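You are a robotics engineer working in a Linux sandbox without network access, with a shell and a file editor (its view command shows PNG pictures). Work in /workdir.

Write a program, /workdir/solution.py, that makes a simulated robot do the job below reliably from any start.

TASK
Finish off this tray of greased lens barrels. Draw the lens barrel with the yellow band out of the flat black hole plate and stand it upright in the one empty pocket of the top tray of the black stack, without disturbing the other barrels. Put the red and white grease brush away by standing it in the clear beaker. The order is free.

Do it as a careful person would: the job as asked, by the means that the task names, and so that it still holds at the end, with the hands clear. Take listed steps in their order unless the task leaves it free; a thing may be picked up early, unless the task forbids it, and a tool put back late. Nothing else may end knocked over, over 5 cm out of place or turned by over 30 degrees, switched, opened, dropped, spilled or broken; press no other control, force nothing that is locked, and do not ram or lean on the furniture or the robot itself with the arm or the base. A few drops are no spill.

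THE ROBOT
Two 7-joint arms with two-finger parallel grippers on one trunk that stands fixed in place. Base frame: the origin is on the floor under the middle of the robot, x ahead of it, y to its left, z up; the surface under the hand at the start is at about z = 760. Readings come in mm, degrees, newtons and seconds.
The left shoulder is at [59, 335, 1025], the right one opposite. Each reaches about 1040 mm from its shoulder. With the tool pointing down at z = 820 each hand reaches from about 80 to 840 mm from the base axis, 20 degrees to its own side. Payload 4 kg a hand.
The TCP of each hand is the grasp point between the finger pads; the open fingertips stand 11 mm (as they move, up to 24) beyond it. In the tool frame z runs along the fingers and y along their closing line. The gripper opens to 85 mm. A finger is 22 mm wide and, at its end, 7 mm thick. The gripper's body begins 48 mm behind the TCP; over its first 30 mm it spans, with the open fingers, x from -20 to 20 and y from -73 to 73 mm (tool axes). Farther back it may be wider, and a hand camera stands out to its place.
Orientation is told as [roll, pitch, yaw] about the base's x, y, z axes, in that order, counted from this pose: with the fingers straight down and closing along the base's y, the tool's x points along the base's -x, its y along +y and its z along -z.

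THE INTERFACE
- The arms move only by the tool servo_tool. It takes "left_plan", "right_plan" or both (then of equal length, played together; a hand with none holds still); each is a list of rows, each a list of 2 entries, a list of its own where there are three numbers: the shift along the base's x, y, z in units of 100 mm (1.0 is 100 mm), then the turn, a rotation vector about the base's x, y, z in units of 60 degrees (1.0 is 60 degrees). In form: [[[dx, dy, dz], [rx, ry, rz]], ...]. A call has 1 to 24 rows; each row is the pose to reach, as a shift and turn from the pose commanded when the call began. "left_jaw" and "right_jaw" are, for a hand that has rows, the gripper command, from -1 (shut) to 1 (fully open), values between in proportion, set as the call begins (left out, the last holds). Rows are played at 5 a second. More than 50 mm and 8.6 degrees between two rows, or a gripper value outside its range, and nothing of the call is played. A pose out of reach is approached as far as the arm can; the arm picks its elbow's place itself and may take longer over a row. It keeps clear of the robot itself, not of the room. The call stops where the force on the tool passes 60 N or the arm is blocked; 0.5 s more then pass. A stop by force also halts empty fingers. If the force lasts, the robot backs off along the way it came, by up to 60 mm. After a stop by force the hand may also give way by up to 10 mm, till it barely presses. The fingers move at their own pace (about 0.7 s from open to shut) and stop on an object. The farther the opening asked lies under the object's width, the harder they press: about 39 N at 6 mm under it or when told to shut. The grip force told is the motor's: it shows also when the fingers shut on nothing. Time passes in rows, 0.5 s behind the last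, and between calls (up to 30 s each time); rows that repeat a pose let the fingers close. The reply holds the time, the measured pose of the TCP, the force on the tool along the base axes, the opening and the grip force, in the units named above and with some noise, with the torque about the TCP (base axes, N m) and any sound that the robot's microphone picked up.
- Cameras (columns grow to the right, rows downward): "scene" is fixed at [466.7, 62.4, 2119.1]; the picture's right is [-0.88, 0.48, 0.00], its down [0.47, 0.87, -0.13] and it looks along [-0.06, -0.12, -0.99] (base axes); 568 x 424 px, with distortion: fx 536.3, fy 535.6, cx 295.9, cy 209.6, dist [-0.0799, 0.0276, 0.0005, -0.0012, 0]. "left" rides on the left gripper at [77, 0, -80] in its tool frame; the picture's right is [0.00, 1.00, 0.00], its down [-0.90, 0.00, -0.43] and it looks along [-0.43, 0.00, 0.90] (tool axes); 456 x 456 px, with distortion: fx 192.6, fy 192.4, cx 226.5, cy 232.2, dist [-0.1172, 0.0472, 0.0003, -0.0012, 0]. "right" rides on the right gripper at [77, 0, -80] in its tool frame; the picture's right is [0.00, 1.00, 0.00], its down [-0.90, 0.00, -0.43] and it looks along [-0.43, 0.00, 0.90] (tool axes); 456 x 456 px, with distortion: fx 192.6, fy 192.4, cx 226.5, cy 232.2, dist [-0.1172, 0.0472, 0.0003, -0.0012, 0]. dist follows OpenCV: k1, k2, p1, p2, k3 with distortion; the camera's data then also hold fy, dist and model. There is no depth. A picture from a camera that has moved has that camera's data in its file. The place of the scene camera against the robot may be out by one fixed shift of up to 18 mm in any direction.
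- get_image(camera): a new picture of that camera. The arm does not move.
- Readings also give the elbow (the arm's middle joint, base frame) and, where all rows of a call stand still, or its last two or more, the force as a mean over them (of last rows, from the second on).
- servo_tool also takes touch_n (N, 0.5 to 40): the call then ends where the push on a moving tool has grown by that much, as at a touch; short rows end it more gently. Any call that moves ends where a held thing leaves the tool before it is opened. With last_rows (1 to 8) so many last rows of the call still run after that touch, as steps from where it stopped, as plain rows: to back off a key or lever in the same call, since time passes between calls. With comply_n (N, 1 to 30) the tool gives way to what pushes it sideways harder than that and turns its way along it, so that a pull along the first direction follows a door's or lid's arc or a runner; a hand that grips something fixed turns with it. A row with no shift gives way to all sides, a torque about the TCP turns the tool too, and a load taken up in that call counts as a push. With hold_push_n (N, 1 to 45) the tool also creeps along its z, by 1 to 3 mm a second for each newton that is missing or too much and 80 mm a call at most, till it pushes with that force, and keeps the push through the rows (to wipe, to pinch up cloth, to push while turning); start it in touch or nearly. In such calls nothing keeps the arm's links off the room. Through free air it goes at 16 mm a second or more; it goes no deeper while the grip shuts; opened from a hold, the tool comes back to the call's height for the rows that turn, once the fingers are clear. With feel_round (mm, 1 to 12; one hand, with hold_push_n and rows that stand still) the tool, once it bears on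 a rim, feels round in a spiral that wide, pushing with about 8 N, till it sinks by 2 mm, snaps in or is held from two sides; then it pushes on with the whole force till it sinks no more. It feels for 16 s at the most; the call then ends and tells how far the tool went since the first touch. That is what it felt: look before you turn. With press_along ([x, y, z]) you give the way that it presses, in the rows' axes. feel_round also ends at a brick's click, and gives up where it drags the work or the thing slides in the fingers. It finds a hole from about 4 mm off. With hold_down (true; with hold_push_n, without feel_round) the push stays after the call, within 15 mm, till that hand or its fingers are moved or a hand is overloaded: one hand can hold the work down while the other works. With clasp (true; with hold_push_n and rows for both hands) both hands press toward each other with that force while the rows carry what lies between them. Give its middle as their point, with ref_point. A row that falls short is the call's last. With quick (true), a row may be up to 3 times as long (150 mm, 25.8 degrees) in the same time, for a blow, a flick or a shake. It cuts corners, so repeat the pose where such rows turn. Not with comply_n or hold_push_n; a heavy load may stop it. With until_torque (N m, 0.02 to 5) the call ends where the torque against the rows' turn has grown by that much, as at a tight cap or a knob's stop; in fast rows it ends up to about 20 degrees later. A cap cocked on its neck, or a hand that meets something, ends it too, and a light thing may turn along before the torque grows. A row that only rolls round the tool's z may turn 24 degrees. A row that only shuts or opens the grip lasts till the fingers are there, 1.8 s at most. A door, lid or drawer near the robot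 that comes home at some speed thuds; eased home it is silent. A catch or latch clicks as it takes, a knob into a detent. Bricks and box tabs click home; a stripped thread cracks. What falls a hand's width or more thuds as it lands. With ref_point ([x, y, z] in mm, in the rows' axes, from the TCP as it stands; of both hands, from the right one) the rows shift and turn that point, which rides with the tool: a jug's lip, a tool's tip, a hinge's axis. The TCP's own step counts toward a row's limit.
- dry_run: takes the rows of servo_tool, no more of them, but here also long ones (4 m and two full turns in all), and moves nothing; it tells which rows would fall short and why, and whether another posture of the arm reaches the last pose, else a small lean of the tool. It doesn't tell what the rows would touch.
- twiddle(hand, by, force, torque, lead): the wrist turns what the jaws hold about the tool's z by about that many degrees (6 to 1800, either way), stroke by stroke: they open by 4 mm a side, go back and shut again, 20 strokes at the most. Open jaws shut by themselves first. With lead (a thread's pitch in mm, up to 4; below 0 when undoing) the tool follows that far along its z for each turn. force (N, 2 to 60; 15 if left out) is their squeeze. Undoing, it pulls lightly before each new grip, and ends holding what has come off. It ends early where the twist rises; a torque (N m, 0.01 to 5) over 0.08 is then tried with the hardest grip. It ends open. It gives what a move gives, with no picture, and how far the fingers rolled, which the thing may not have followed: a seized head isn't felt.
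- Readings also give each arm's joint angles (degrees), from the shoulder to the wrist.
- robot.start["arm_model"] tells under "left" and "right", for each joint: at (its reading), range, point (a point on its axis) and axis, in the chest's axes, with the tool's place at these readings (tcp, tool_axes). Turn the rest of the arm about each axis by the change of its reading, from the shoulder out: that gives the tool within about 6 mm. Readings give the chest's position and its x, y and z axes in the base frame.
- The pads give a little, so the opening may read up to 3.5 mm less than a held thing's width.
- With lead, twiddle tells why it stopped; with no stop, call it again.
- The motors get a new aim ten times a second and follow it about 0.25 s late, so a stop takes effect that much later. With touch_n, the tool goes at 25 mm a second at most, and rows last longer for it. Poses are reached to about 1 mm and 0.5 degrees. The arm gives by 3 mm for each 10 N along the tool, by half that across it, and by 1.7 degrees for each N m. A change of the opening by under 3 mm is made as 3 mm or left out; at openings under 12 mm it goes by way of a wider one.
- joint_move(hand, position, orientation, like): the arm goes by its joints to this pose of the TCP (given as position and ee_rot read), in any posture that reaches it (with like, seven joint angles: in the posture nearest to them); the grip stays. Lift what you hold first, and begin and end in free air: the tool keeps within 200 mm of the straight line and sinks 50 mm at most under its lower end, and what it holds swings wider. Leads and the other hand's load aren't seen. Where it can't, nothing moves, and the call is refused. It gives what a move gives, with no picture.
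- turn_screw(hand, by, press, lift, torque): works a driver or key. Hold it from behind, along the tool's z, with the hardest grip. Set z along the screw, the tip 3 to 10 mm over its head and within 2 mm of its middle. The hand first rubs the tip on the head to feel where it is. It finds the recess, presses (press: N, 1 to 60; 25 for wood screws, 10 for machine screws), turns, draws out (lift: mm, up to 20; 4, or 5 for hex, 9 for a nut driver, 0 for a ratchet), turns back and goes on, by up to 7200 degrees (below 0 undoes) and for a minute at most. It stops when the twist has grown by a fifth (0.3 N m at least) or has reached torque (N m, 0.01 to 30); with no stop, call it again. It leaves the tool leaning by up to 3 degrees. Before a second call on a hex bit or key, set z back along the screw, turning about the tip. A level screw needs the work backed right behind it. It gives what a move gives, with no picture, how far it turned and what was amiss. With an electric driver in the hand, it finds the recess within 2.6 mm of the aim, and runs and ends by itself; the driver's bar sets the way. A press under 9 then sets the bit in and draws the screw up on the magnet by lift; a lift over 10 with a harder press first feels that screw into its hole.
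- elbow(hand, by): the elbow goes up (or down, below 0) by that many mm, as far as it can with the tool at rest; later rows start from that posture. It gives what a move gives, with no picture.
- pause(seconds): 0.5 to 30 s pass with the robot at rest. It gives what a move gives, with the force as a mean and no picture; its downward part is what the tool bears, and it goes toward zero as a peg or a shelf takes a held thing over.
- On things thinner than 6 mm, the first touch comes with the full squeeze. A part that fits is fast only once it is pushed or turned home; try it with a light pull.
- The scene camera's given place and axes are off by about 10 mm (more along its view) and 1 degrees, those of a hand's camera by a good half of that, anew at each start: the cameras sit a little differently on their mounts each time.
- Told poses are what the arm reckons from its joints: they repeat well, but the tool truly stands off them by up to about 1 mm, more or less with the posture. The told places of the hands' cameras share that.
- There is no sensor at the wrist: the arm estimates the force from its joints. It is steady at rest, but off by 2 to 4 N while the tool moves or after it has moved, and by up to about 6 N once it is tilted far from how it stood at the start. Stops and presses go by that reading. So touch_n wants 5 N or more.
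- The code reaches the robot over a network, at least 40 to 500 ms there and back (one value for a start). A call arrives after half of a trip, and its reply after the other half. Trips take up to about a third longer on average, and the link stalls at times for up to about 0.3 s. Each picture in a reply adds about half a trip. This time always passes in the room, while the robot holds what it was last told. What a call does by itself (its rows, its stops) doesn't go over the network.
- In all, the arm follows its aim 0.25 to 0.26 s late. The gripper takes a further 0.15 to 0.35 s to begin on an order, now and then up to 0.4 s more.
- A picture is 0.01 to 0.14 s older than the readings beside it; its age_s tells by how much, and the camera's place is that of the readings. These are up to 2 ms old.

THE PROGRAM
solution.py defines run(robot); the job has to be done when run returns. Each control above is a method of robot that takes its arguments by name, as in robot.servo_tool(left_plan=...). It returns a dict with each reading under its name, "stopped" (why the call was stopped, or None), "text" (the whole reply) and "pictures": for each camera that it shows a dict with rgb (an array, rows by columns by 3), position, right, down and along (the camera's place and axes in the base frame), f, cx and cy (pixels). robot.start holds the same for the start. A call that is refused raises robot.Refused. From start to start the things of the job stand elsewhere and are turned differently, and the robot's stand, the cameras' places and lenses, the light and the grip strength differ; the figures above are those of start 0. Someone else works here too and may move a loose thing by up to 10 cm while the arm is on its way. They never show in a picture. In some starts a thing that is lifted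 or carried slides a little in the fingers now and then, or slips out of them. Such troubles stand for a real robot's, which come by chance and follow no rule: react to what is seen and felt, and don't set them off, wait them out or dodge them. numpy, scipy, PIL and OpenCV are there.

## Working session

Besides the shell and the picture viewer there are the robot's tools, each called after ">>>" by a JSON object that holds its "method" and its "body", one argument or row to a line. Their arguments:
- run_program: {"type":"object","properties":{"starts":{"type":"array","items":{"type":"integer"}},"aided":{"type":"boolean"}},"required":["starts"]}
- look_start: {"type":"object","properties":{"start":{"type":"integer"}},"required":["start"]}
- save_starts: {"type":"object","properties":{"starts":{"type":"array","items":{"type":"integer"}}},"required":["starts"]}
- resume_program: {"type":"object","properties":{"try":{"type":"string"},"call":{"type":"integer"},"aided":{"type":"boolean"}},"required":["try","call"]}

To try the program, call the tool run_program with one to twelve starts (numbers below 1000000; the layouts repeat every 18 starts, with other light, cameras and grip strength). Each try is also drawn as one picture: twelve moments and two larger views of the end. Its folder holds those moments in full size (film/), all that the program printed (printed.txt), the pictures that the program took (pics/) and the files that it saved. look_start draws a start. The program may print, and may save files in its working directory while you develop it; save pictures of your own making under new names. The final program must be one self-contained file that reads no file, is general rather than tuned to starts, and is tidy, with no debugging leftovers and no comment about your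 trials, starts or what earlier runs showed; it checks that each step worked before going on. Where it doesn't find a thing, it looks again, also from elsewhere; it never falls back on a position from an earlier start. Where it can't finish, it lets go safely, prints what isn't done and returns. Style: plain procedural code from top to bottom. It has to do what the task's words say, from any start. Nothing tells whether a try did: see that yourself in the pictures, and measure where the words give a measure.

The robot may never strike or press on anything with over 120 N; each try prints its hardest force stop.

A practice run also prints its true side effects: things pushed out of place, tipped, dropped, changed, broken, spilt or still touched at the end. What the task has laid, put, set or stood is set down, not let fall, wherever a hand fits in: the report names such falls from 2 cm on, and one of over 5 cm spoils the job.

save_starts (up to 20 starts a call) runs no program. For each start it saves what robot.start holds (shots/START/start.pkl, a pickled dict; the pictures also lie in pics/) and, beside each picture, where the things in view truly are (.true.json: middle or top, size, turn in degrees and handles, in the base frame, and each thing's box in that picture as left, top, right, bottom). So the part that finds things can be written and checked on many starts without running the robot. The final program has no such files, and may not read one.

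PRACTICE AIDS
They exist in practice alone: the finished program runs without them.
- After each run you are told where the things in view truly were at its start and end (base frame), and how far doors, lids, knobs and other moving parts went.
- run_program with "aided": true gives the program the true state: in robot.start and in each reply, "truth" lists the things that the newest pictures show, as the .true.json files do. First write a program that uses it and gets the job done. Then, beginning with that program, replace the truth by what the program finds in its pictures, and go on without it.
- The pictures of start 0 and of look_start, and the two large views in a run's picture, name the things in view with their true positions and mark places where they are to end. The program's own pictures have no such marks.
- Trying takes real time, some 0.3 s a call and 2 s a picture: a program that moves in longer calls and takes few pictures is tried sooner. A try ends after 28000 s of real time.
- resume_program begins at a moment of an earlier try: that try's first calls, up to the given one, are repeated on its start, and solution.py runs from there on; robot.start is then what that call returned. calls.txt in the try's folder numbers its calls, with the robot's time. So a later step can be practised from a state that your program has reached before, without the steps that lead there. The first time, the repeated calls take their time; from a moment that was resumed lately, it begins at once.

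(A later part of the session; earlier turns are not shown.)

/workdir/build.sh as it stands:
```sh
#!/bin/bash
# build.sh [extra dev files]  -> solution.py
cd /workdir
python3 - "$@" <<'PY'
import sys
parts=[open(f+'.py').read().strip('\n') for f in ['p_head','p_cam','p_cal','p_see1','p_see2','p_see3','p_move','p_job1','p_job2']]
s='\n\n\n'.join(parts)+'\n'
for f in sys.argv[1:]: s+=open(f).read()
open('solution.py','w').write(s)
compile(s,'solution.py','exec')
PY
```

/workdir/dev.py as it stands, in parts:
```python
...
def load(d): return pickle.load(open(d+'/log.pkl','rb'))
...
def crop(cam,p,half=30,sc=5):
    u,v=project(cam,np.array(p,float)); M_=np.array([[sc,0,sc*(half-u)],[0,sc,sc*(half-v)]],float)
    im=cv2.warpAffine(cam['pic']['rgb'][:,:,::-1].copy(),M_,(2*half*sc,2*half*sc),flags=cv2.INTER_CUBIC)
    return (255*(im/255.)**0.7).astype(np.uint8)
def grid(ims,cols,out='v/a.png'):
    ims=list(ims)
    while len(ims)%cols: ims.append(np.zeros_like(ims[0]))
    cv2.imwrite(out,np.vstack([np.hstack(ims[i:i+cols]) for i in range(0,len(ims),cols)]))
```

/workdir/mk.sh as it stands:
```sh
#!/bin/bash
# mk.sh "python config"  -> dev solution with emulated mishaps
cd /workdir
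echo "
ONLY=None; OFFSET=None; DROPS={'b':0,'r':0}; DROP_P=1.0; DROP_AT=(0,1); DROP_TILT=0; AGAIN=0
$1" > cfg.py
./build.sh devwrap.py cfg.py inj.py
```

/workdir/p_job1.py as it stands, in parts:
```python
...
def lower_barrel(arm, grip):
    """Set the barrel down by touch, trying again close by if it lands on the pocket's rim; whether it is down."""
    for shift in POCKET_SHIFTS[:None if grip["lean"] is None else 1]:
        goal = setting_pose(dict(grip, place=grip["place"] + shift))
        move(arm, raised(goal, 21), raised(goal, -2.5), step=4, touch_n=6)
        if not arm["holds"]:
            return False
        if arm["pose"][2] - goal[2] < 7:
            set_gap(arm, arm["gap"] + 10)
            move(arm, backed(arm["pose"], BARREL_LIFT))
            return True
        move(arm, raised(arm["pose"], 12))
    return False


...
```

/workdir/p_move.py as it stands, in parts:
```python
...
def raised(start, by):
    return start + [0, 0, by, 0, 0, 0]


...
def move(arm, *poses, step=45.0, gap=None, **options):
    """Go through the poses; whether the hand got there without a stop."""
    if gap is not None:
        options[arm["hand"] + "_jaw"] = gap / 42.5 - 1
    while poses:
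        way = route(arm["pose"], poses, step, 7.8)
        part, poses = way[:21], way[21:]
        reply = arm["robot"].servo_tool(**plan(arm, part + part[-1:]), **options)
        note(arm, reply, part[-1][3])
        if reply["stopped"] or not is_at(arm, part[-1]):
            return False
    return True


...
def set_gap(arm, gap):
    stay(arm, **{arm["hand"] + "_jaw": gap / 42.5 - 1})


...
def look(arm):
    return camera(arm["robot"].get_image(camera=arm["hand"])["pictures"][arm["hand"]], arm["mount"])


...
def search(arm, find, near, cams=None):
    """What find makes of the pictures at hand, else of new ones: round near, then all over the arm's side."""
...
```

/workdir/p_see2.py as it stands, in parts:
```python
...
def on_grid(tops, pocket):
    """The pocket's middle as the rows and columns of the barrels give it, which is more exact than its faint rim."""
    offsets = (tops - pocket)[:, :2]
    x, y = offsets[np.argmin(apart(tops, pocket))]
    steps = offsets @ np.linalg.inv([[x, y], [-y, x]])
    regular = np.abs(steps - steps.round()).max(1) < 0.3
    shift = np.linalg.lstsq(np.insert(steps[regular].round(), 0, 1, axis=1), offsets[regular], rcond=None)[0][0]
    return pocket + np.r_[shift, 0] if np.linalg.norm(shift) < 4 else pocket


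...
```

>>> {"method": "resume_program", "body": {
  "try": "042_start8004",
  "call": 34,
  "aided": true
}}

```text
start 8004: the program ran to its end; ended at 44 s after 2 calls; force stops 0; side effects: sample is still touched; picture: runs/048_start8004/film.png
truly, at the start (base frame, mm): sample lens barrel middle [534.0, 44.0, 790.0], turned -90.0 degrees; front right pocket top [538.0, 167.0, 854.0], turned -77.0 degrees; grease brush middle [484.0, -211.0, 764.0], turned 65.0 degrees; beaker top [858.0, -118.0, 764.0], turned -77.0 degrees; lens barrel middle [528.0, 211.0, 872.0], turned -90.0 degrees; lens barrel middle [518.0, 255.0, 872.0], turned -90.0 degrees; lens barrel middle [583.0, 178.0, 872.0], turned -90.0 degrees; lens barrel middle [573.0, 222.0, 872.0], turned -90.0 degrees; lens barrel middle [508.0, 299.0, 872.0], turned -90.0 degrees; lens barrel middle [563.0, 265.0, 872.0], turned -90.0 degrees; lens barrel middle [628.0, 188.0, 872.0], turned -90.0 degrees; lens barrel middle [618.0, 232.0, 872.0], turned -90.0 degrees; lens barrel middle [553.0, 309.0, 872.0], turned -90.0 degrees; lens barrel middle [608.0, 276.0, 872.0], turned -90.0 degrees; top blister tray middle [612.0, 253.0, 862.0], turned -77.0 degrees; lens barrel middle [484.0, 78.0, 790.0], turned -150.0 degrees
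truly, at the end (base frame, mm): sample lens barrel middle [539.0, 169.0, 914.0], turned -97.0 degrees; front right pocket top [538.0, 167.0, 854.0], turned -77.0 degrees; grease brush middle [484.0, -211.0, 764.0], turned 65.0 degrees; beaker top [858.0, -118.0, 764.0], turned -77.0 degrees; lens barrel middle [528.0, 211.0, 872.0], turned -90.0 degrees; lens barrel middle [583.0, 178.0, 872.0], turned -90.0 degrees; lens barrel middle [573.0, 222.0, 872.0], turned -90.0 degrees; lens barrel middle [518.0, 255.0, 872.0], turned -90.0 degrees; lens barrel middle [628.0, 188.0, 872.0], turned -90.0 degrees; lens barrel middle [563.0, 265.0, 872.0], turned -90.0 degrees; lens barrel middle [618.0, 232.0, 872.0], turned -90.0 degrees; top blister tray middle [612.0, 253.0, 862.0], turned -77.0 degrees; lens barrel middle [608.0, 276.0, 872.0], turned -90.0 degrees; stacked blister tray middle [612.0, 253.0, 842.0], turned -77.0 degrees; lens barrel middle [508.0, 299.0, 872.0], turned -90.0 degrees; greased lens barrel middle [672.0, 198.0, 872.0], turned -137.0 degrees
[538.7, 169.1, 940.3] [0.3, 0.1, 45.1] 23.6
{'name': 'sample lens barrel', 'centre': [539.0, 169.0, 914.0], 'size': [24.0, 24.0, 36.0], 'yaw': -97.0, 'tilt': 0, 'foot_top_z': [896.0, 933.0]}
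in tool [-0.2 -0.4 26.3]
{'name': 'front right pocket', 'top': [538.0, 167.0, 854.0], 'size': [28.0, 28.0], 'yaw': -77.0}
```

```bash
cd /workdir && cat > probe.py <<'PY'


def run(robot):
    s = robot.start
    print({k: v for k, v in s.items() if k.startswith('left') or k == 'stopped'})
    print(s.get('text', '')[:600])
PY
./build.sh probe.py
```

```text
(no output)
```

>>> {"method": "resume_program", "body": {
  "try": "042_start8005",
  "call": 35,
  "aided": true
}}

```text
start 8005: the program ran to its end; ended at 59 s after 0 calls; force stops 0; side effects: sample is still touched; picture: runs/049_start8005/film.png
truly, at the start (base frame, mm): sample lens barrel middle [534.0, -6.0, 790.0], turned -90.0 degrees; front right pocket top [538.0, 117.0, 854.0], turned -77.0 degrees; grease brush middle [484.0, -261.0, 764.0], turned 65.0 degrees; beaker top [800.0, -220.0, 764.0], turned -90.0 degrees; lens barrel middle [528.0, 161.0, 872.0], turned -90.0 degrees; lens barrel middle [518.0, 205.0, 872.0], turned -90.0 degrees; lens barrel middle [508.0, 249.0, 872.0], turned -90.0 degrees; lens barrel middle [573.0, 172.0, 872.0], turned -90.0 degrees; lens barrel middle [563.0, 215.0, 872.0], turned -90.0 degrees; lens barrel middle [583.0, 128.0, 872.0], turned -90.0 degrees; lens barrel middle [553.0, 259.0, 872.0], turned -90.0 degrees; lens barrel middle [618.0, 182.0, 872.0], turned -90.0 degrees; lens barrel middle [608.0, 226.0, 872.0], turned -90.0 degrees; lens barrel middle [628.0, 138.0, 872.0], turned -90.0 degrees; top blister tray middle [612.0, 203.0, 862.0], turned -77.0 degrees; lens barrel middle [598.0, 270.0, 872.0], turned -90.0 degrees
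truly, at the end (base frame, mm): sample lens barrel middle [538.0, 117.0, 872.0], turned -90.0 degrees; front right pocket top [538.0, 117.0, 854.0], turned -77.0 degrees; grease brush middle [484.0, -261.0, 764.0], turned 65.0 degrees; beaker top [800.0, -220.0, 764.0], turned -90.0 degrees; lens barrel middle [528.0, 161.0, 872.0], turned -90.0 degrees; lens barrel middle [583.0, 128.0, 872.0], turned -90.0 degrees; lens barrel middle [573.0, 172.0, 872.0], turned -90.0 degrees; lens barrel middle [518.0, 205.0, 872.0], turned -90.0 degrees; lens barrel middle [628.0, 138.0, 872.0], turned -90.0 degrees; lens barrel middle [563.0, 215.0, 872.0], turned -90.0 degrees; lens barrel middle [618.0, 182.0, 872.0], turned -90.0 degrees; top blister tray middle [612.0, 203.0, 862.0], turned -77.0 degrees; stacked blister tray middle [612.0, 203.0, 842.0], turned -77.0 degrees; lens barrel middle [608.0, 226.0, 872.0], turned -90.0 degrees; stacked blister tray middle [612.0, 203.0, 822.0], turned -77.0 degrees; lens barrel middle [508.0, 249.0, 872.0], turned -90.0 degrees
{'stopped': None, 'left_position': [539.0, 117.3, 897.4], 'left_ee_rot': [-0.2, -0.1, 45.0], 'left_wrist_force': [-1.7, -0.2, 5.1], 'left_ft_torque': [-0.04, -0.34, 0.04], 'left_finger_gap': 23.9, 'left_grasp_force': 32.0, 'left_joint angles': [9.5, 39.2, -24.7, 82.6, 17.4, 61.8, 97.5], 'left_elbow': [321.1, 292.1, 1353.0], "left joints allow a turn about the tool's z of": [110.0, -330.0]}
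time_s: 58.5
left_position: [539.0, 117.3, 897.4]
left_ee_rot: [-0.2, -0.1, 45.0]
left_wrist_force: [-1.7, -0.2, 5.1]
left_ft_torque: [-0.04, -0.34, 0.04]
left_finger_gap: 23.9
left_grasp_force: 32.0
left_joint angles: [9.5, 39.2, -24.7, 82.6, 17.4, 61.8, 97.5]
left_elbow: [321.1, 292.1, 1353.0]
right_position: [449.9, -399.9, 1099.8]
right_ee_rot: [0.1, 0.0, -50.0]
right_wrist_force: [-0.4, 0.4, -0.2]
right_ft_torque: [-0.16, -0.2, -0.15]
right_finger_gap: 85.3
right_grasp_force: 0.1
right_joint angles: [-14.2, 11.5, -4.7, 83.6, 0.8, 84.9, 139.5]
right_elbow: [140.0, -356.0, 1436.9]
left join
```

>>> {"method": "resume_program", "body": {
  "try": "042_start8005",
  "call": 39,
  "aided": true
}}

```text
start 8005: the program ran to its end; ended at 66 s after 0 calls; force stops 0; side effects: none; picture: runs/050_start8005/film.png
truly, at the start (base frame, mm): sample lens barrel middle [534.0, -6.0, 790.0], turned -90.0 degrees; front right pocket top [538.0, 117.0, 854.0], turned -77.0 degrees; grease brush middle [484.0, -261.0, 764.0], turned 65.0 degrees; beaker top [800.0, -220.0, 764.0], turned -90.0 degrees; lens barrel middle [528.0, 161.0, 872.0], turned -90.0 degrees; lens barrel middle [518.0, 205.0, 872.0], turned -90.0 degrees; lens barrel middle [508.0, 249.0, 872.0], turned -90.0 degrees; lens barrel middle [573.0, 172.0, 872.0], turned -90.0 degrees; lens barrel middle [563.0, 215.0, 872.0], turned -90.0 degrees; lens barrel middle [583.0, 128.0, 872.0], turned -90.0 degrees; lens barrel middle [553.0, 259.0, 872.0], turned -90.0 degrees; lens barrel middle [618.0, 182.0, 872.0], turned -90.0 degrees; lens barrel middle [608.0, 226.0, 872.0], turned -90.0 degrees; lens barrel middle [628.0, 138.0, 872.0], turned -90.0 degrees; top blister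 tray middle [612.0, 203.0, 862.0], turned -77.0 degrees; lens barrel middle [598.0, 270.0, 872.0], turned -90.0 degrees
truly, at the end (base frame, mm): sample lens barrel middle [540.0, 115.0, 872.0], turned -89.0 degrees; front right pocket top [540.0, 115.0, 854.0], turned -76.0 degrees; grease brush middle [484.0, -261.0, 764.0], turned 65.0 degrees; beaker top [800.0, -220.0, 764.0], turned -90.0 degrees; lens barrel middle [508.0, 246.0, 872.0], turned -89.0 degrees; lens barrel middle [553.0, 257.0, 872.0], turned -89.0 degrees; lens barrel middle [598.0, 268.0, 872.0], turned -89.0 degrees; lens barrel middle [519.0, 203.0, 872.0], turned -89.0 degrees; black mesh dust cover middle [512.0, -421.0, 794.0], its own corners [[447.0, -378.0, 762.0], [408.0, -476.0, 763.0], [606.0, -520.0, 765.0], [604.0, -328.0, 762.0]], 65% lying open; lens barrel middle [564.0, 214.0, 872.0], turned -89.0 degrees; greased lens barrel middle [642.0, 279.0, 872.0], turned -135.0 degrees; lens barrel middle [609.0, 224.0, 872.0], turned -89.0 degrees; lens barrel middle [529.0, 159.0, 872.0], turned -89.0 degrees; greased lens barrel middle [687.0, 289.0, 872.0], turned 155.0 degrees; lens barrel middle [574.0, 170.0, 872.0], turned -89.0 degrees; greased lens barrel middle [653.0, 235.0, 872.0], turned -127.0 degrees
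truly, parts that move: loupe case lid turns from 0 (shut) to 100 (open) degrees: -0 at the start, -0 to -0 on the way, -0 at the end
{'stopped': None, 'left_position': [449.6, 400.2, 1100.6], 'left_ee_rot': [0.1, -0.1, 49.8], 'left_wrist_force': [-0.6, -1.0, 0.8], 'left_ft_torque': [0.14, -0.05, 0.09], 'left_finger_gap': 33.6, 'left_grasp_force': 0.1, 'left_joint angles': [-14.1, 11.5, -4.9, 83.5, 1.1, 85.0, 139.5], 'left_elbow': [139.1, 356.1, 1437.0]}
time_s: 65.7
left_position: [449.6, 400.2, 1100.6]
left_ee_rot: [0.1, -0.1, 49.8]
left_wrist_force: [-0.6, -1.0, 0.8]
left_ft_torque: [0.14, -0.05, 0.09]
left_finger_gap: 33.6
left_grasp_force: 0.1
left_joint angles: [-14.1, 11.5, -4.9, 83.5, 1.1, 85.0, 139.5]
left_elbow: [139.1, 356.1, 1437.0]
right_position: [450.0, -399.9, 1099.7]
right_ee_rot: [0.1, 0.1, -49.9]
right_wrist_force: [-0.6, -0.1, -0.2]
right_ft_torque: [-0.06, -0.18, -0.13]
right_finger_gap: 85.3
right_grasp_force: 0.1
right_joint angles: [-14.2, 11.5, -4.7, 83.6, 0.8, 84.9, 139.5]
right_elbow: [140.0, -356.0, 1436.9]
chest po
```

```bash
cd /workdir && sed -n 38,96p runs/042_start8005/calls.txt | tr '\n' '|' | sed 's/servo_tool/S/g; s/get_image/I/g; s/dry_run/D/g'
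```

```text
38 62.7 s S|39 65.7 s joint_move|40 68.2 s S|41 68.5 s I|42 70.9 s S|43 71.2 s I|44 74.0 s S|45 74.3 s I|46 77.2 s S|47 77.5 s I|48 85.2 s joint_move|49 85.5 s I|50 88.7 s S|51 89.0 s I|52 91.0 s S|53 91.3 s I|54 93.4 s S|55 93.8 s I|56 95.9 s S|57 96.2 s I|58 98.7 s S|59 99.0 s I|60 101.6 s S|61 101.9 s I|62 104.7 s S|63 105.0 s I|64 107.1 s S|65 107.4 s I|66 117.3 s S|67 117.6 s I|68 120.2 s S|69 120.5 s I|70 123.0 s S|71 123.3 s I|72 125.8 s S|73 135.6 s joint_move|74 135.9 s D|75 139.1 s S|76 139.4 s I|77 141.0 s S|78 141.3 s I|79 145.6 s S|80 146.8 s S|81 148.6 s S|82 152.0 s S|83 152.3 s I|84 156.7 s S|85 159.1 s S|86 161.1 s S|87 162.5 s S|88 165.9 s S|89 177.0 s joint_move|90 180.2 s S|91 180.5 s I|92 183.1 s S|93 183.4 s I|94 185.9 s S|95 186.3 s I|96 199.4 s joint_move|
```

View /workdir/runs/042_start8005/film.png

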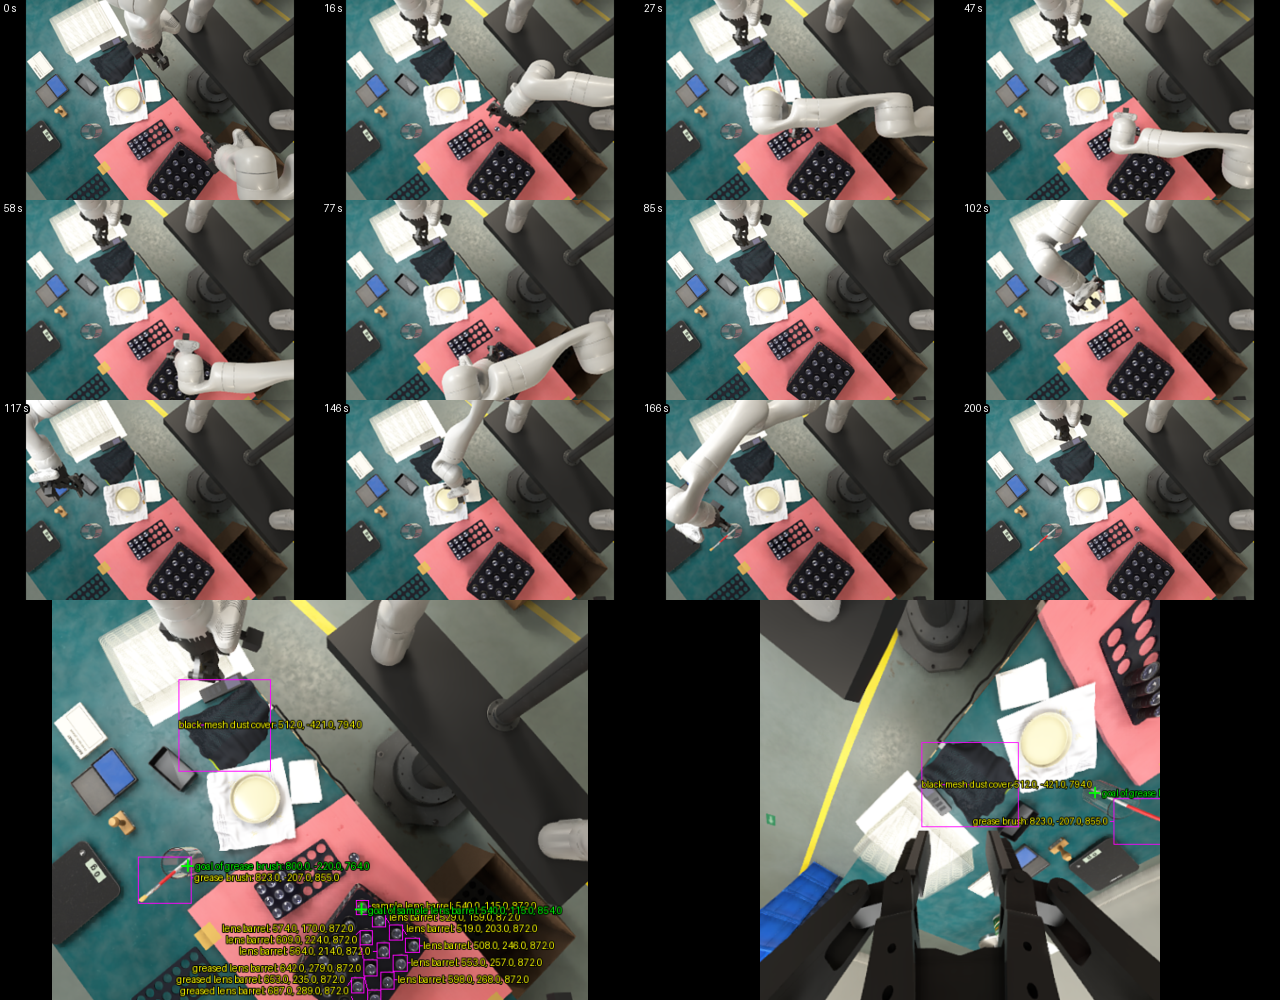

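```bash
cd /workdir && cat > probe.py <<'PY'


def run(robot):
    s = robot.start
    print({k: v for k, v in s.items() if k.startswith('left') and 'joint' not in k or k == 'stopped'})
PY
./build.sh probe.py
```

```text
(no output)
```

>>> {"method": "resume_program", "body": {
  "try": "042_start8005",
  "call": 36,
  "aided": true
}}

```text
start 8005: the program ran to its end; ended at 60 s after 0 calls; force stops 0; side effects: tray is still touched; picture: runs/051_start8005/film.png
truly, at the start (base frame, mm): sample lens barrel middle [534.0, -6.0, 790.0], turned -90.0 degrees; front right pocket top [538.0, 117.0, 854.0], turned -77.0 degrees; grease brush middle [484.0, -261.0, 764.0], turned 65.0 degrees; beaker top [800.0, -220.0, 764.0], turned -90.0 degrees; lens barrel middle [528.0, 161.0, 872.0], turned -90.0 degrees; lens barrel middle [518.0, 205.0, 872.0], turned -90.0 degrees; lens barrel middle [508.0, 249.0, 872.0], turned -90.0 degrees; lens barrel middle [573.0, 172.0, 872.0], turned -90.0 degrees; lens barrel middle [563.0, 215.0, 872.0], turned -90.0 degrees; lens barrel middle [583.0, 128.0, 872.0], turned -90.0 degrees; lens barrel middle [553.0, 259.0, 872.0], turned -90.0 degrees; lens barrel middle [618.0, 182.0, 872.0], turned -90.0 degrees; lens barrel middle [608.0, 226.0, 872.0], turned -90.0 degrees; lens barrel middle [628.0, 138.0, 872.0], turned -90.0 degrees; top blister tray middle [612.0, 203.0, 862.0], turned -77.0 degrees; lens barrel middle [598.0, 270.0, 872.0], turned -90.0 degrees
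truly, at the end (base frame, mm): sample lens barrel middle [540.0, 115.0, 872.0], turned -89.0 degrees; front right pocket top [540.0, 115.0, 854.0], turned -76.0 degrees; grease brush middle [484.0, -261.0, 764.0], turned 65.0 degrees; beaker top [800.0, -220.0, 764.0], turned -90.0 degrees; lens barrel middle [529.0, 159.0, 872.0], turned -89.0 degrees; lens barrel middle [585.0, 126.0, 872.0], turned -89.0 degrees; lens barrel middle [574.0, 170.0, 872.0], turned -89.0 degrees; lens barrel middle [519.0, 203.0, 872.0], turned -89.0 degrees; lens barrel middle [630.0, 137.0, 872.0], turned -89.0 degrees; lens barrel middle [564.0, 214.0, 872.0], turned -89.0 degrees; lens barrel middle [619.0, 181.0, 872.0], turned -89.0 degrees; top blister tray middle [613.0, 202.0, 862.0], turned -76.0 degrees; stacked blister tray middle [612.0, 203.0, 842.0], turned -77.0 degrees; lens barrel middle [609.0, 224.0, 872.0], turned -89.0 degrees; lens barrel middle [508.0, 246.0, 872.0], turned -89.0 degrees; stacked blister tray middle [612.0, 203.0, 822.0], turned -77.0 degrees
{'stopped': None, 'left_position': [539.2, 117.3, 895.4], 'left_ee_rot': [0.2, 0.4, 45.0], 'left_wrist_force': [-0.4, -1.1, 1.4], 'left_mean force': [-1.07, -0.74, 3.44], 'left_ft_torque': [0.11, -0.24, 0.07], 'left_finger_gap': 33.6, 'left_grasp_force': 0.0, 'left_elbow': [324.1, 292.1, 1349.9]}
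```

```bash
cd /workdir && cat > t_pk2.py <<'PY'
import glob, re, ast, numpy as np
rows=[]
for f in sorted(glob.glob('runs/0[2-4]*/log.txt')):
    L=open(f).read().split('\n')
    pk=None; d=g=c=None
    for l in L:
        m=re.search(r'T front right pocket (\[.*?\])',l)
        if m and pk is None: pk=np.array(ast.literal_eval(m.group(1)))
        m=re.search(r"= measure_ring \(872.0, 'light'\) (\[\[.*?\], [\d.]+\])",l)
        if m:
            v=ast.literal_eval(m.group(1))
            if d is None: d=np.array(v[0])
            elif g is not None and c is None: c=np.array(v[0]); 
        m=re.search(r"= find_tray  \{'pocket': (\[.*?\])",l)
        if m and g is None: g=np.array(ast.literal_eval(m.group(1)))
        if 'DROP' in l or 'left the tool' in l: break
    if pk is None or d is None or g is None or c is None: continue
    rows.append((f,(d-pk)[:2],(g-pk)[:2],(c-pk)[:2]))
seen={}
for r in rows: seen[r[0].split('_start')[1].split('/')[0]]=r
rows=list(seen.values())
D,G,C=[np.array([r[i] for r in rows]) for i in (1,2,3)]
print(len(rows))
for n,E in [('direct',D),('grid',G),('close',C),('d+g',(D+G)/2),('g+c',(G+C)/2),('all',(D+G+C)/3),('.3d+.7g',.3*D+.7*G)]:
    e=np.linalg.norm(E-[0.2,0.3],axis=1)
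    print('%-8s mean'%n,E.mean(0).round(2),'std',E.std(0).round(2),'rms %.2f p90 %.2f max %.2f'%(np.sqrt((e**2).mean()),np.percentile(e,90),e.max()))
for r in rows:
    if max(np.linalg.norm(r[i]) for i in (1,2,3))>1.6: print(r[0],*[x.round(1) for x in r[1:]])
PY
python3 t_pk2.py
```

```text
47
direct   mean [ 0.58 -0.65] std [0.66 0.71] rms 1.41 p90 1.93 max 3.38
grid     mean [0.19 0.74] std [0.6  0.98] rms 1.23 p90 1.80 max 2.10
close    mean [-0.27 -0.47] std [0.67 0.9 ] rms 1.44 p90 2.20 max 3.12
d+g      mean [0.39 0.05] std [0.61 0.76] rms 1.03 p90 1.71 max 2.21
g+c      mean [-0.04  0.13] std [0.54 0.83] rms 1.04 p90 1.47 max 2.24
all      mean [ 0.17 -0.13] std [0.56 0.75] rms 1.03 p90 1.61 max 2.18
.3d+.7g  mean [0.31 0.32] std [0.6  0.83] rms 1.04 p90 1.72 max 2.10
runs/020_start14/log.txt [ 0.1 -1.6] [ 0.1 -1.6] [-1.5 -1. ]
runs/030_start2003/log.txt [ 0.6 -1.4] [ 0.6 -1.4] [-0.9 -1.7]
runs/030_start403/log.txt [ 0.1 -1.8] [ 0.1 -1.8] [-1.1 -1.9]
runs/030_start706/log.txt [ 1.1 -1.1] [ 1.1 -1.1] [-0.5 -0.9]
runs/031_start1105/log.txt [ 0.5 -0.3] [0.1 1.6] [-0.5  0.2]
runs/031_start1107/log.txt [2.1 0.1] [1.5 1.7] [1.1 0.1]
runs/031_start1109/log.txt [ 0.8 -1. ] [-0.2  1.1] [-1.3 -1.3]
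runs/031_start1110/log.txt [0.  0.3] [-0.4  2. ] [0.6 0.6]
runs/031_start1111/log.txt [ 0.5 -1.6] [-0.1  0.3] [-1.1 -1.6]
runs/031_start1112/log.txt [ 1.2 -1. ] [-0.   1.5] [0.6 0.4]
runs/036_start1212/log.txt [-0.5  0.6] [-0.9  1.9] [-0.6  0.5]
runs/038_start4013/log.txt [ 1.7 -0.4] [0.9 1.6] [0.5 1.3]
runs/038_start4334/log.txt [ 1. -3.] [ 0.2 -0.8] [-0.1 -1.6]
runs/038_start4441/log.txt [ 0.1 -0.3] [-0.1  1.8] [-0.8  0. ]
runs/038_start4762/log.txt [ 1.9 -0. ] [1.4 1.3] [1.4 0.1]
runs/038_start4869/log.txt [ 1.1 -0.3] [0.8 1. ] [-0.5 -1.8]
runs/038_start5083/log.txt [ 0.2 -0.8] [-0.2  0.9] [-1.1 -1.2]
runs/039_start12/log.txt [-0.1  0.2] [-0.8  1.9] [-0.4 -0. ]
runs/043_start8005/log.txt [ 1.7 -1. ] [1.2 0.9] [-0.1 -1. ]
runs/043_start8006/log.txt [ 1.8 -2.4] [0.6 0.4] [-0.6 -2.7]
```

```bash
cd /workdir && cat > t_pk3.py <<'PY'
import glob, re, ast, numpy as np
rows={}
for f in sorted(glob.glob('runs/03[1-9]*/log.txt')+glob.glob('runs/04*/log.txt')):
    L=open(f).read().split('\n')
    pk=d=g=c=hand=bar=None; bad=False
    for l in L:
        m=re.search(r'T front right pocket (\[.*?\])',l)
        if m and pk is None: pk=np.array(ast.literal_eval(m.group(1)))
        m=re.search(r'T sample lens barrel (\[.*?\])',l)
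        if m: bar=np.array(ast.literal_eval(m.group(1)))
        m=re.search(r'^\s*[\d.]+\s+l \d+ \[(.*?)\]',l)
        if m: hand=np.array(m.group(1).split(),float)
        m=re.search(r"= measure_ring \(872.0, 'light'\) (\[\[.*?\], [\d.]+\])",l)
        if m:
            v=ast.literal_eval(m.group(1))
            if d is None: d=np.array(v[0])
            elif g is not None: c=np.array(v[0]); break
        m=re.search(r"= find_tray  \{'pocket': (\[.*?\])",l)
        if m and g is None: g=np.array(ast.literal_eval(m.group(1)))
        if 'DROP' in l or 'left the tool' in l: break
    if c is None: continue
    rows[f.split('_start')[1].split('/')[0]]=np.array([(d-pk)[:2],(g-pk)[:2],(c-pk)[:2],(bar-hand)[:2],(hand-g)[:2],(bar-pk)[:2]])
A=np.array(list(rows.values())); print(len(A))
D,G,C,H,M,B=A.transpose(1,0,2)
print('bar-hand',H.mean(0).round(2),H.std(0).round(2),'hand-aim',M.mean(0).round(2),M.std(0).round(2),'bar-pocket',B.mean(0).round(2),B.std(0).round(2))
for n,E in [('direct',D),('grid',G),('close',C),('d+g',(D+G)/2),('g+c',(G+C)/2),('all',(D+G+C)/3),('.3d+.7g',.3*D+.7*G)]:
    E=E+H+M; e=np.linalg.norm(E,axis=1)
    print('%-8s mean'%n,E.mean(0).round(2),'std',E.std(0).round(2),'rms %.2f p90 %.2f max %.2f'%(np.sqrt((e**2).mean()),np.percentile(e,90),e.max()))
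PY
python3 t_pk3.py
```

```text
38
bar-hand [ -5.8  -14.63] [22.77 60.62] hand-aim [2.31 3.53] [10.91 13.83] bar-pocket [-3.37 -9.97] [12.28 47.04]
direct   mean [ -2.88 -11.7 ] std [12.35 46.97] rms 50.03 p90 2.15 max 246.06
grid     mean [-3.37 -9.97] std [12.28 47.04] rms 49.74 p90 2.24 max 244.81
close    mean [ -3.65 -11.5 ] std [12.22 47.04] rms 50.08 p90 2.47 max 246.12
d+g      mean [ -3.12 -10.84] std [12.31 47.  ] rms 49.88 p90 1.89 max 245.44
g+c      mean [ -3.51 -10.73] std [12.24 47.04] rms 49.90 p90 1.73 max 245.46
all      mean [ -3.3  -11.06] std [12.28 47.01] rms 49.94 p90 1.76 max 245.66
.3d+.7g  mean [ -3.22 -10.49] std [12.3  47.02] rms 49.82 p90 1.94 max 245.19
```

```bash
cd /workdir && sed -i 's/^A=np.array(list(rows.values())); print(len(A))/A=np.array(list(rows.values())); A=A[np.abs(A).max((1,2))<6]; print(len(A))/' t_pk3.py && python3 t_pk3.py
```

```text
36
bar-hand [-0.51 -0.45] [0.65 0.59] hand-aim [-0.26  0.28] [0.35 0.39] bar-pocket [-0.61  0.94] [0.64 0.74]
direct   mean [-0.11 -0.8 ] std [0.75 0.77] rms 1.34 p90 2.09 max 2.69
grid     mean [-0.61  0.94] std [0.64 0.74] rms 1.49 p90 2.24 max 2.24
close    mean [-0.91 -0.58] std [0.69 0.84] rms 1.53 p90 2.27 max 3.12
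d+g      mean [-0.36  0.07] std [0.68 0.73] rms 1.06 p90 1.38 max 2.11
g+c      mean [-0.76  0.18] std [0.6  0.73] rms 1.22 p90 1.62 max 2.41
all      mean [-0.54 -0.14] std [0.62 0.71] rms 1.10 p90 1.52 max 2.44
.3d+.7g  mean [-0.46  0.42] std [0.66 0.73] rms 1.16 p90 1.70 max 2.00
```

```bash
cd /workdir && cat > probe.py <<'PY'


def run(robot):
    s = robot.start
    print({k: v for k, v in s.items() if k.startswith('right') and 'allow' not in k or k == 'stopped'})
    print([l for l in s['text'].split('\n') if 'heard' in l or 'reach' in l])
PY
./build.sh probe.py
```

```text
(no output)
```

>>> {"method": "resume_program", "body": {
  "try": "042_start8012",
  "call": 249,
  "aided": true
}}

```text
start 8012: the program ran to its end; ended at 404 s after 0 calls; force stops 0; side effects: brush is still touched; picture: runs/052_start8012/film.png
truly, at the start (base frame, mm): sample lens barrel middle [484.0, -56.0, 790.0], turned -90.0 degrees; front right pocket top [488.0, 67.0, 854.0], turned -77.0 degrees; grease brush middle [434.0, -311.0, 764.0], turned 65.0 degrees; beaker top [750.0, -270.0, 764.0], turned -90.0 degrees; lens barrel middle [533.0, 78.0, 872.0], turned -90.0 degrees; lens barrel middle [578.0, 88.0, 872.0], turned -90.0 degrees; lens barrel middle [523.0, 122.0, 872.0], turned -90.0 degrees; lens barrel middle [568.0, 132.0, 872.0], turned -90.0 degrees; lens barrel middle [478.0, 111.0, 872.0], turned -90.0 degrees; greased lens barrel middle [622.0, 98.0, 872.0], turned -137.0 degrees; greased lens barrel middle [612.0, 142.0, 872.0], turned -8.0 degrees; lens barrel middle [513.0, 165.0, 872.0], turned -90.0 degrees; lens barrel middle [558.0, 176.0, 872.0], turned -90.0 degrees; top blister tray middle [562.0, 153.0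, 862.0], turned -77.0 degrees; lens barrel middle [468.0, 155.0, 872.0], turned -90.0 degrees; greased lens barrel middle [667.0, 108.0, 872.0], turned 8.0 degrees
truly, at the end (base frame, mm): sample lens barrel middle [486.0, 69.0, 872.0], turned 27.0 degrees; front right pocket top [488.0, 67.0, 854.0], turned -77.0 degrees; grease brush middle [774.0, -260.0, 867.0], turned 15.0 degrees; beaker top [750.0, -270.0, 764.0], turned -90.0 degrees; lab beaker middle [750.0, -268.0, 807.0], turned -90.0 degrees; lens barrel middle [647.0, -104.0, 790.0], turned 110.0 degrees; passed stamp middle [820.0, -450.0, 794.0], turned -90.0 degrees; lens barrel middle [619.0, -102.0, 790.0], turned 88.0 degrees; lens barrel middle [650.0, -71.0, 790.0], turned -68.0 degrees; white wrapping paper middle [547.0, -280.0, 768.0], its own corners [[511.0, -148.0, 787.0], [412.0, -327.0, 765.0], [582.0, -410.0, 771.0], [675.0, -241.0, 781.0]], 96% lying open; lens barrel middle [592.0, -99.0, 790.0], turned -127.0 degrees; lens barrel middle [622.0, -69.0, 790.0], turned 51.0 degrees; grease dish middle [527.0, -286.0, 773.0], turned -90.0 degrees; lens barrel middle [653.0, -39.0, 790.0], turned 154.0 degrees; black parts box middle [640.0, -475.0, 775.0], turned -80.0 degrees; lens barrel middle [595.0, -66.0, 790.0], turned -99.0 degrees
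truly, parts that move: loupe case lid turns from 0 (shut) to 100 (open) degrees: -0 at the start, -0 to -0 on the way, -0 at the end
{'stopped': None, 'right_position': [761.9, -263.8, 894.6], 'right_ee_rot': [-0.5, 64.5, -164.9], 'right_wrist_force': [2.2, 0.1, 2.6], 'right_ft_torque': [-0.04, 0.57, 0.06], 'right_finger_gap': 8.4, 'right_grasp_force': 33.1, 'right_joint angles': [-40.7, 74.6, -70.9, 108.1, -23.4, -43.1, 83.4], 'right_elbow': [360.0, -601.0, 1142.1]}
[]
```

>>> {"method": "resume_program", "body": {
  "try": "042_start8012",
  "call": 276,
  "aided": true
}}

```text
start 8012: the program ran to its end; ended at 461 s after 0 calls; force stops 0; side effects: none; picture: runs/053_start8012/film.png
truly, at the start (base frame, mm): sample lens barrel middle [484.0, -56.0, 790.0], turned -90.0 degrees; front right pocket top [488.0, 67.0, 854.0], turned -77.0 degrees; grease brush middle [434.0, -311.0, 764.0], turned 65.0 degrees; beaker top [750.0, -270.0, 764.0], turned -90.0 degrees; lens barrel middle [533.0, 78.0, 872.0], turned -90.0 degrees; lens barrel middle [578.0, 88.0, 872.0], turned -90.0 degrees; lens barrel middle [523.0, 122.0, 872.0], turned -90.0 degrees; lens barrel middle [568.0, 132.0, 872.0], turned -90.0 degrees; lens barrel middle [478.0, 111.0, 872.0], turned -90.0 degrees; greased lens barrel middle [622.0, 98.0, 872.0], turned -137.0 degrees; greased lens barrel middle [612.0, 142.0, 872.0], turned -8.0 degrees; lens barrel middle [513.0, 165.0, 872.0], turned -90.0 degrees; lens barrel middle [558.0, 176.0, 872.0], turned -90.0 degrees; top blister tray middle [562.0, 153.0, 862.0], turned -77.0 degrees; lens barrel middle [468.0, 155.0, 872.0], turned -90.0 degrees; greased lens barrel middle [667.0, 108.0, 872.0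], turned 8.0 degrees
truly, at the end (base frame, mm): sample lens barrel middle [486.0, 69.0, 872.0], turned 27.0 degrees; front right pocket top [488.0, 67.0, 854.0], turned -77.0 degrees; grease brush middle [734.0, -228.0, 764.0], turned -8.0 degrees; beaker top [703.0, -285.0, 764.0], turned -90.0 degrees; folded white wipe middle [407.0, -241.0, 765.0], its own corners [[411.0, -179.0, 761.0], [404.0, -179.0, 762.0], [400.0, -181.0, 763.0], [411.0, -183.0, 764.0]], 28% lying open; black mesh dust cover middle [462.0, -471.0, 794.0], its own corners [[397.0, -428.0, 762.0], [358.0, -526.0, 763.0], [556.0, -570.0, 765.0], [554.0, -378.0, 762.0]], 65% lying open; grease dish middle [527.0, -286.0, 773.0], turned -90.0 degrees; white wrapping paper middle [548.0, -280.0, 767.0], its own corners [[512.0, -148.0, 789.0], [412.0, -327.0, 765.0], [582.0, -410.0, 771.0], [677.0, -238.0, 769.0]], 97% lying open; earthing lead middle [338.0, -290.0, 717.0]; loupe case lid middle [415.0, -567.0, 771.0], turned to -0.0 degrees (shut 0.0, open 100.0); black parts box middle [640.0, -475.0, 775.0], turned -80.0 degrees; lab beaker middle [703.0, -284.0, 807.0], turned -90.0 degrees; lens barrel middle [564.0, -96.0, 790.0], turned -6.0 degrees; lens barrel middle [503.0, 209.0, 872.0], turned -90.0 degrees; lens barrel middle [458.0, 199.0, 872.0], turned -90.0 degrees; lens barrel middle [548.0, 220.0, 872.0], turned -90.0 degrees
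truly, parts that move: bench scale tare button slides from 0 (shut) to 2 (open) mm: -0 at the start, -0 to -0 on the way, -0 at the end; loupe case lid turns from 0 (shut) to 100 (open) degrees: -0 at the start, -0 to -0 on the way, -0 at the end
{'stopped': None, 'right_position': [418.1, -346.3, 860.6], 'right_ee_rot': [1.0, 1.2, -116.0], 'right_wrist_force': [0.6, -0.5, -0.3], 'right_ft_torque': [0.15, 0.12, -0.09], 'right_finger_gap': 0.0, 'right_grasp_force': 34.9, 'right_joint angles': [1.1, 21.5, 6.0, 120.0, -4.9, 37.3, 72.2], 'right_elbow': [215.0, -332.0, 1416.1]}
[]
```

```bash
cd /workdir && python3 - <<'PY'
from PIL import Image, ImageDraw
import json
ns=['283','291','307','309','322','324','339','341','346']
W=Image.new('RGB',(456*3,300*3))
for i,n in enumerate(ns):
    f='runs/042_start8012/pics/%s_right'%n
    im=Image.open(f+'.png').crop((0,0,456,300)); ImageDraw.Draw(im).text((4,4),n+str(json.load(open(f+'.json'))['position']),fill=(255,255,0))
    W.paste(im,(456*(i%3),300*(i//3)))
W.save('v/k2.png')
PY
```

```text
(no output)
```

View /workdir/v/k2.png

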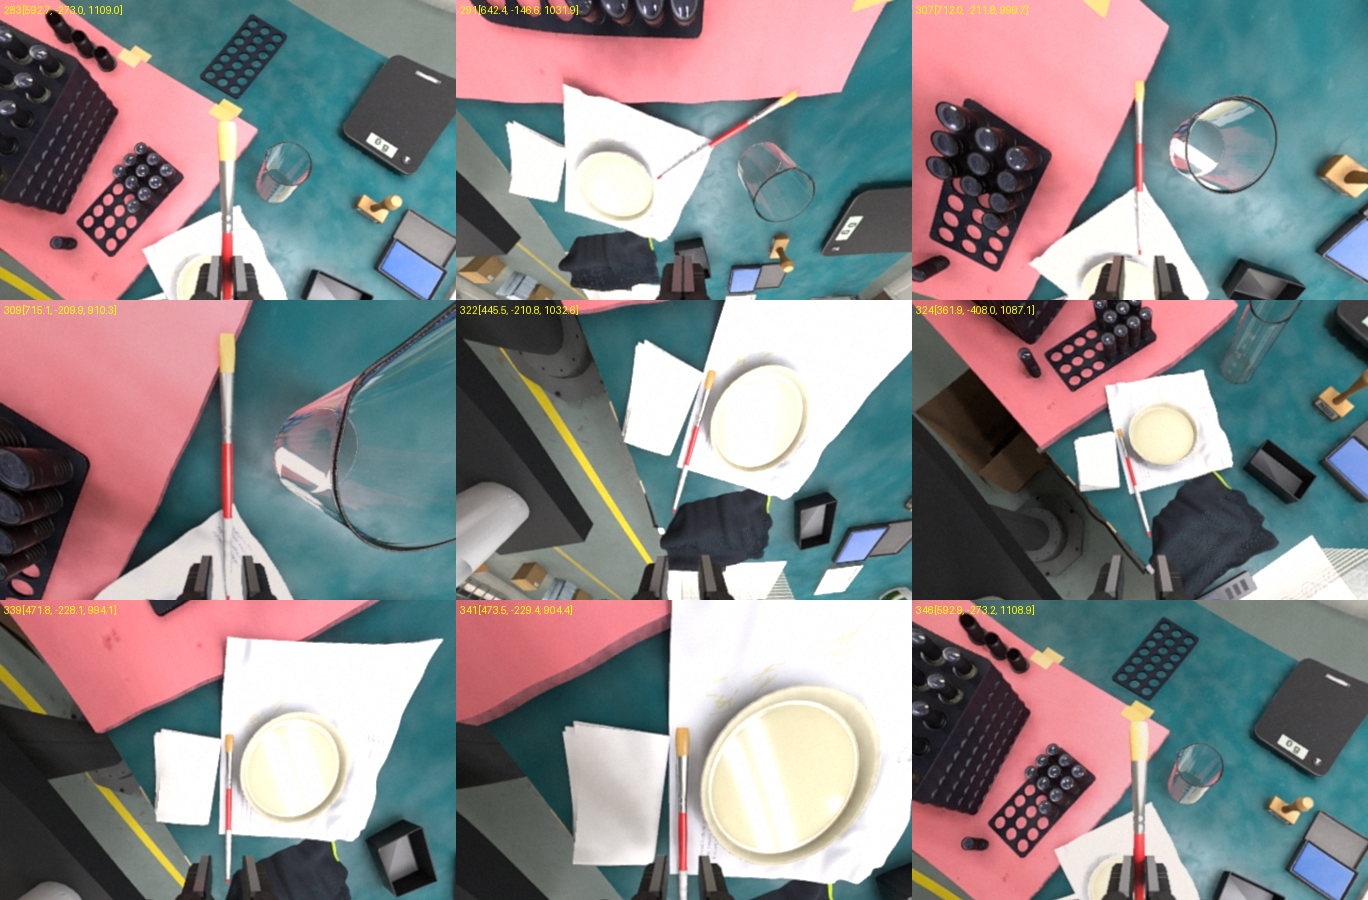

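```bash
cd /workdir && python3 - <<'PY'
s=open('p_job1.py').read()
old='''        if arm["pose"][2] - goal[2] < 7:
            set_gap(arm, arm["gap"] + 10)
'''
new='''        if arm["pose"][2] - goal[2] < 7:
            move(arm, raised(arm["pose"], 1.5))  # without the push, the opening fingers can't drag the tray
            set_gap(arm, arm["gap"] + 10)
'''
assert old in s
open('p_job1.py','w').write(s.replace(old,new))
s=open('p_see2.py').read()
old='''    """The pocket's middle as the rows and columns of the barrels give it, which is more exact than its faint rim."""'''
new='''    """The pocket's middle: halfway between where its faint rim and where the barrels' rows and columns put it."""'''
assert old in s
s=s.replace(old,new)
old='return pocket + np.r_[shift, 0] if'
assert old in s
s=s.replace(old,'return pocket + np.r_[shift / 2, 0] if')
open('p_see2.py','w').write(s)
PY
./mk.sh "ONLY='barrel'" && echo ok
```

```text
ok
```

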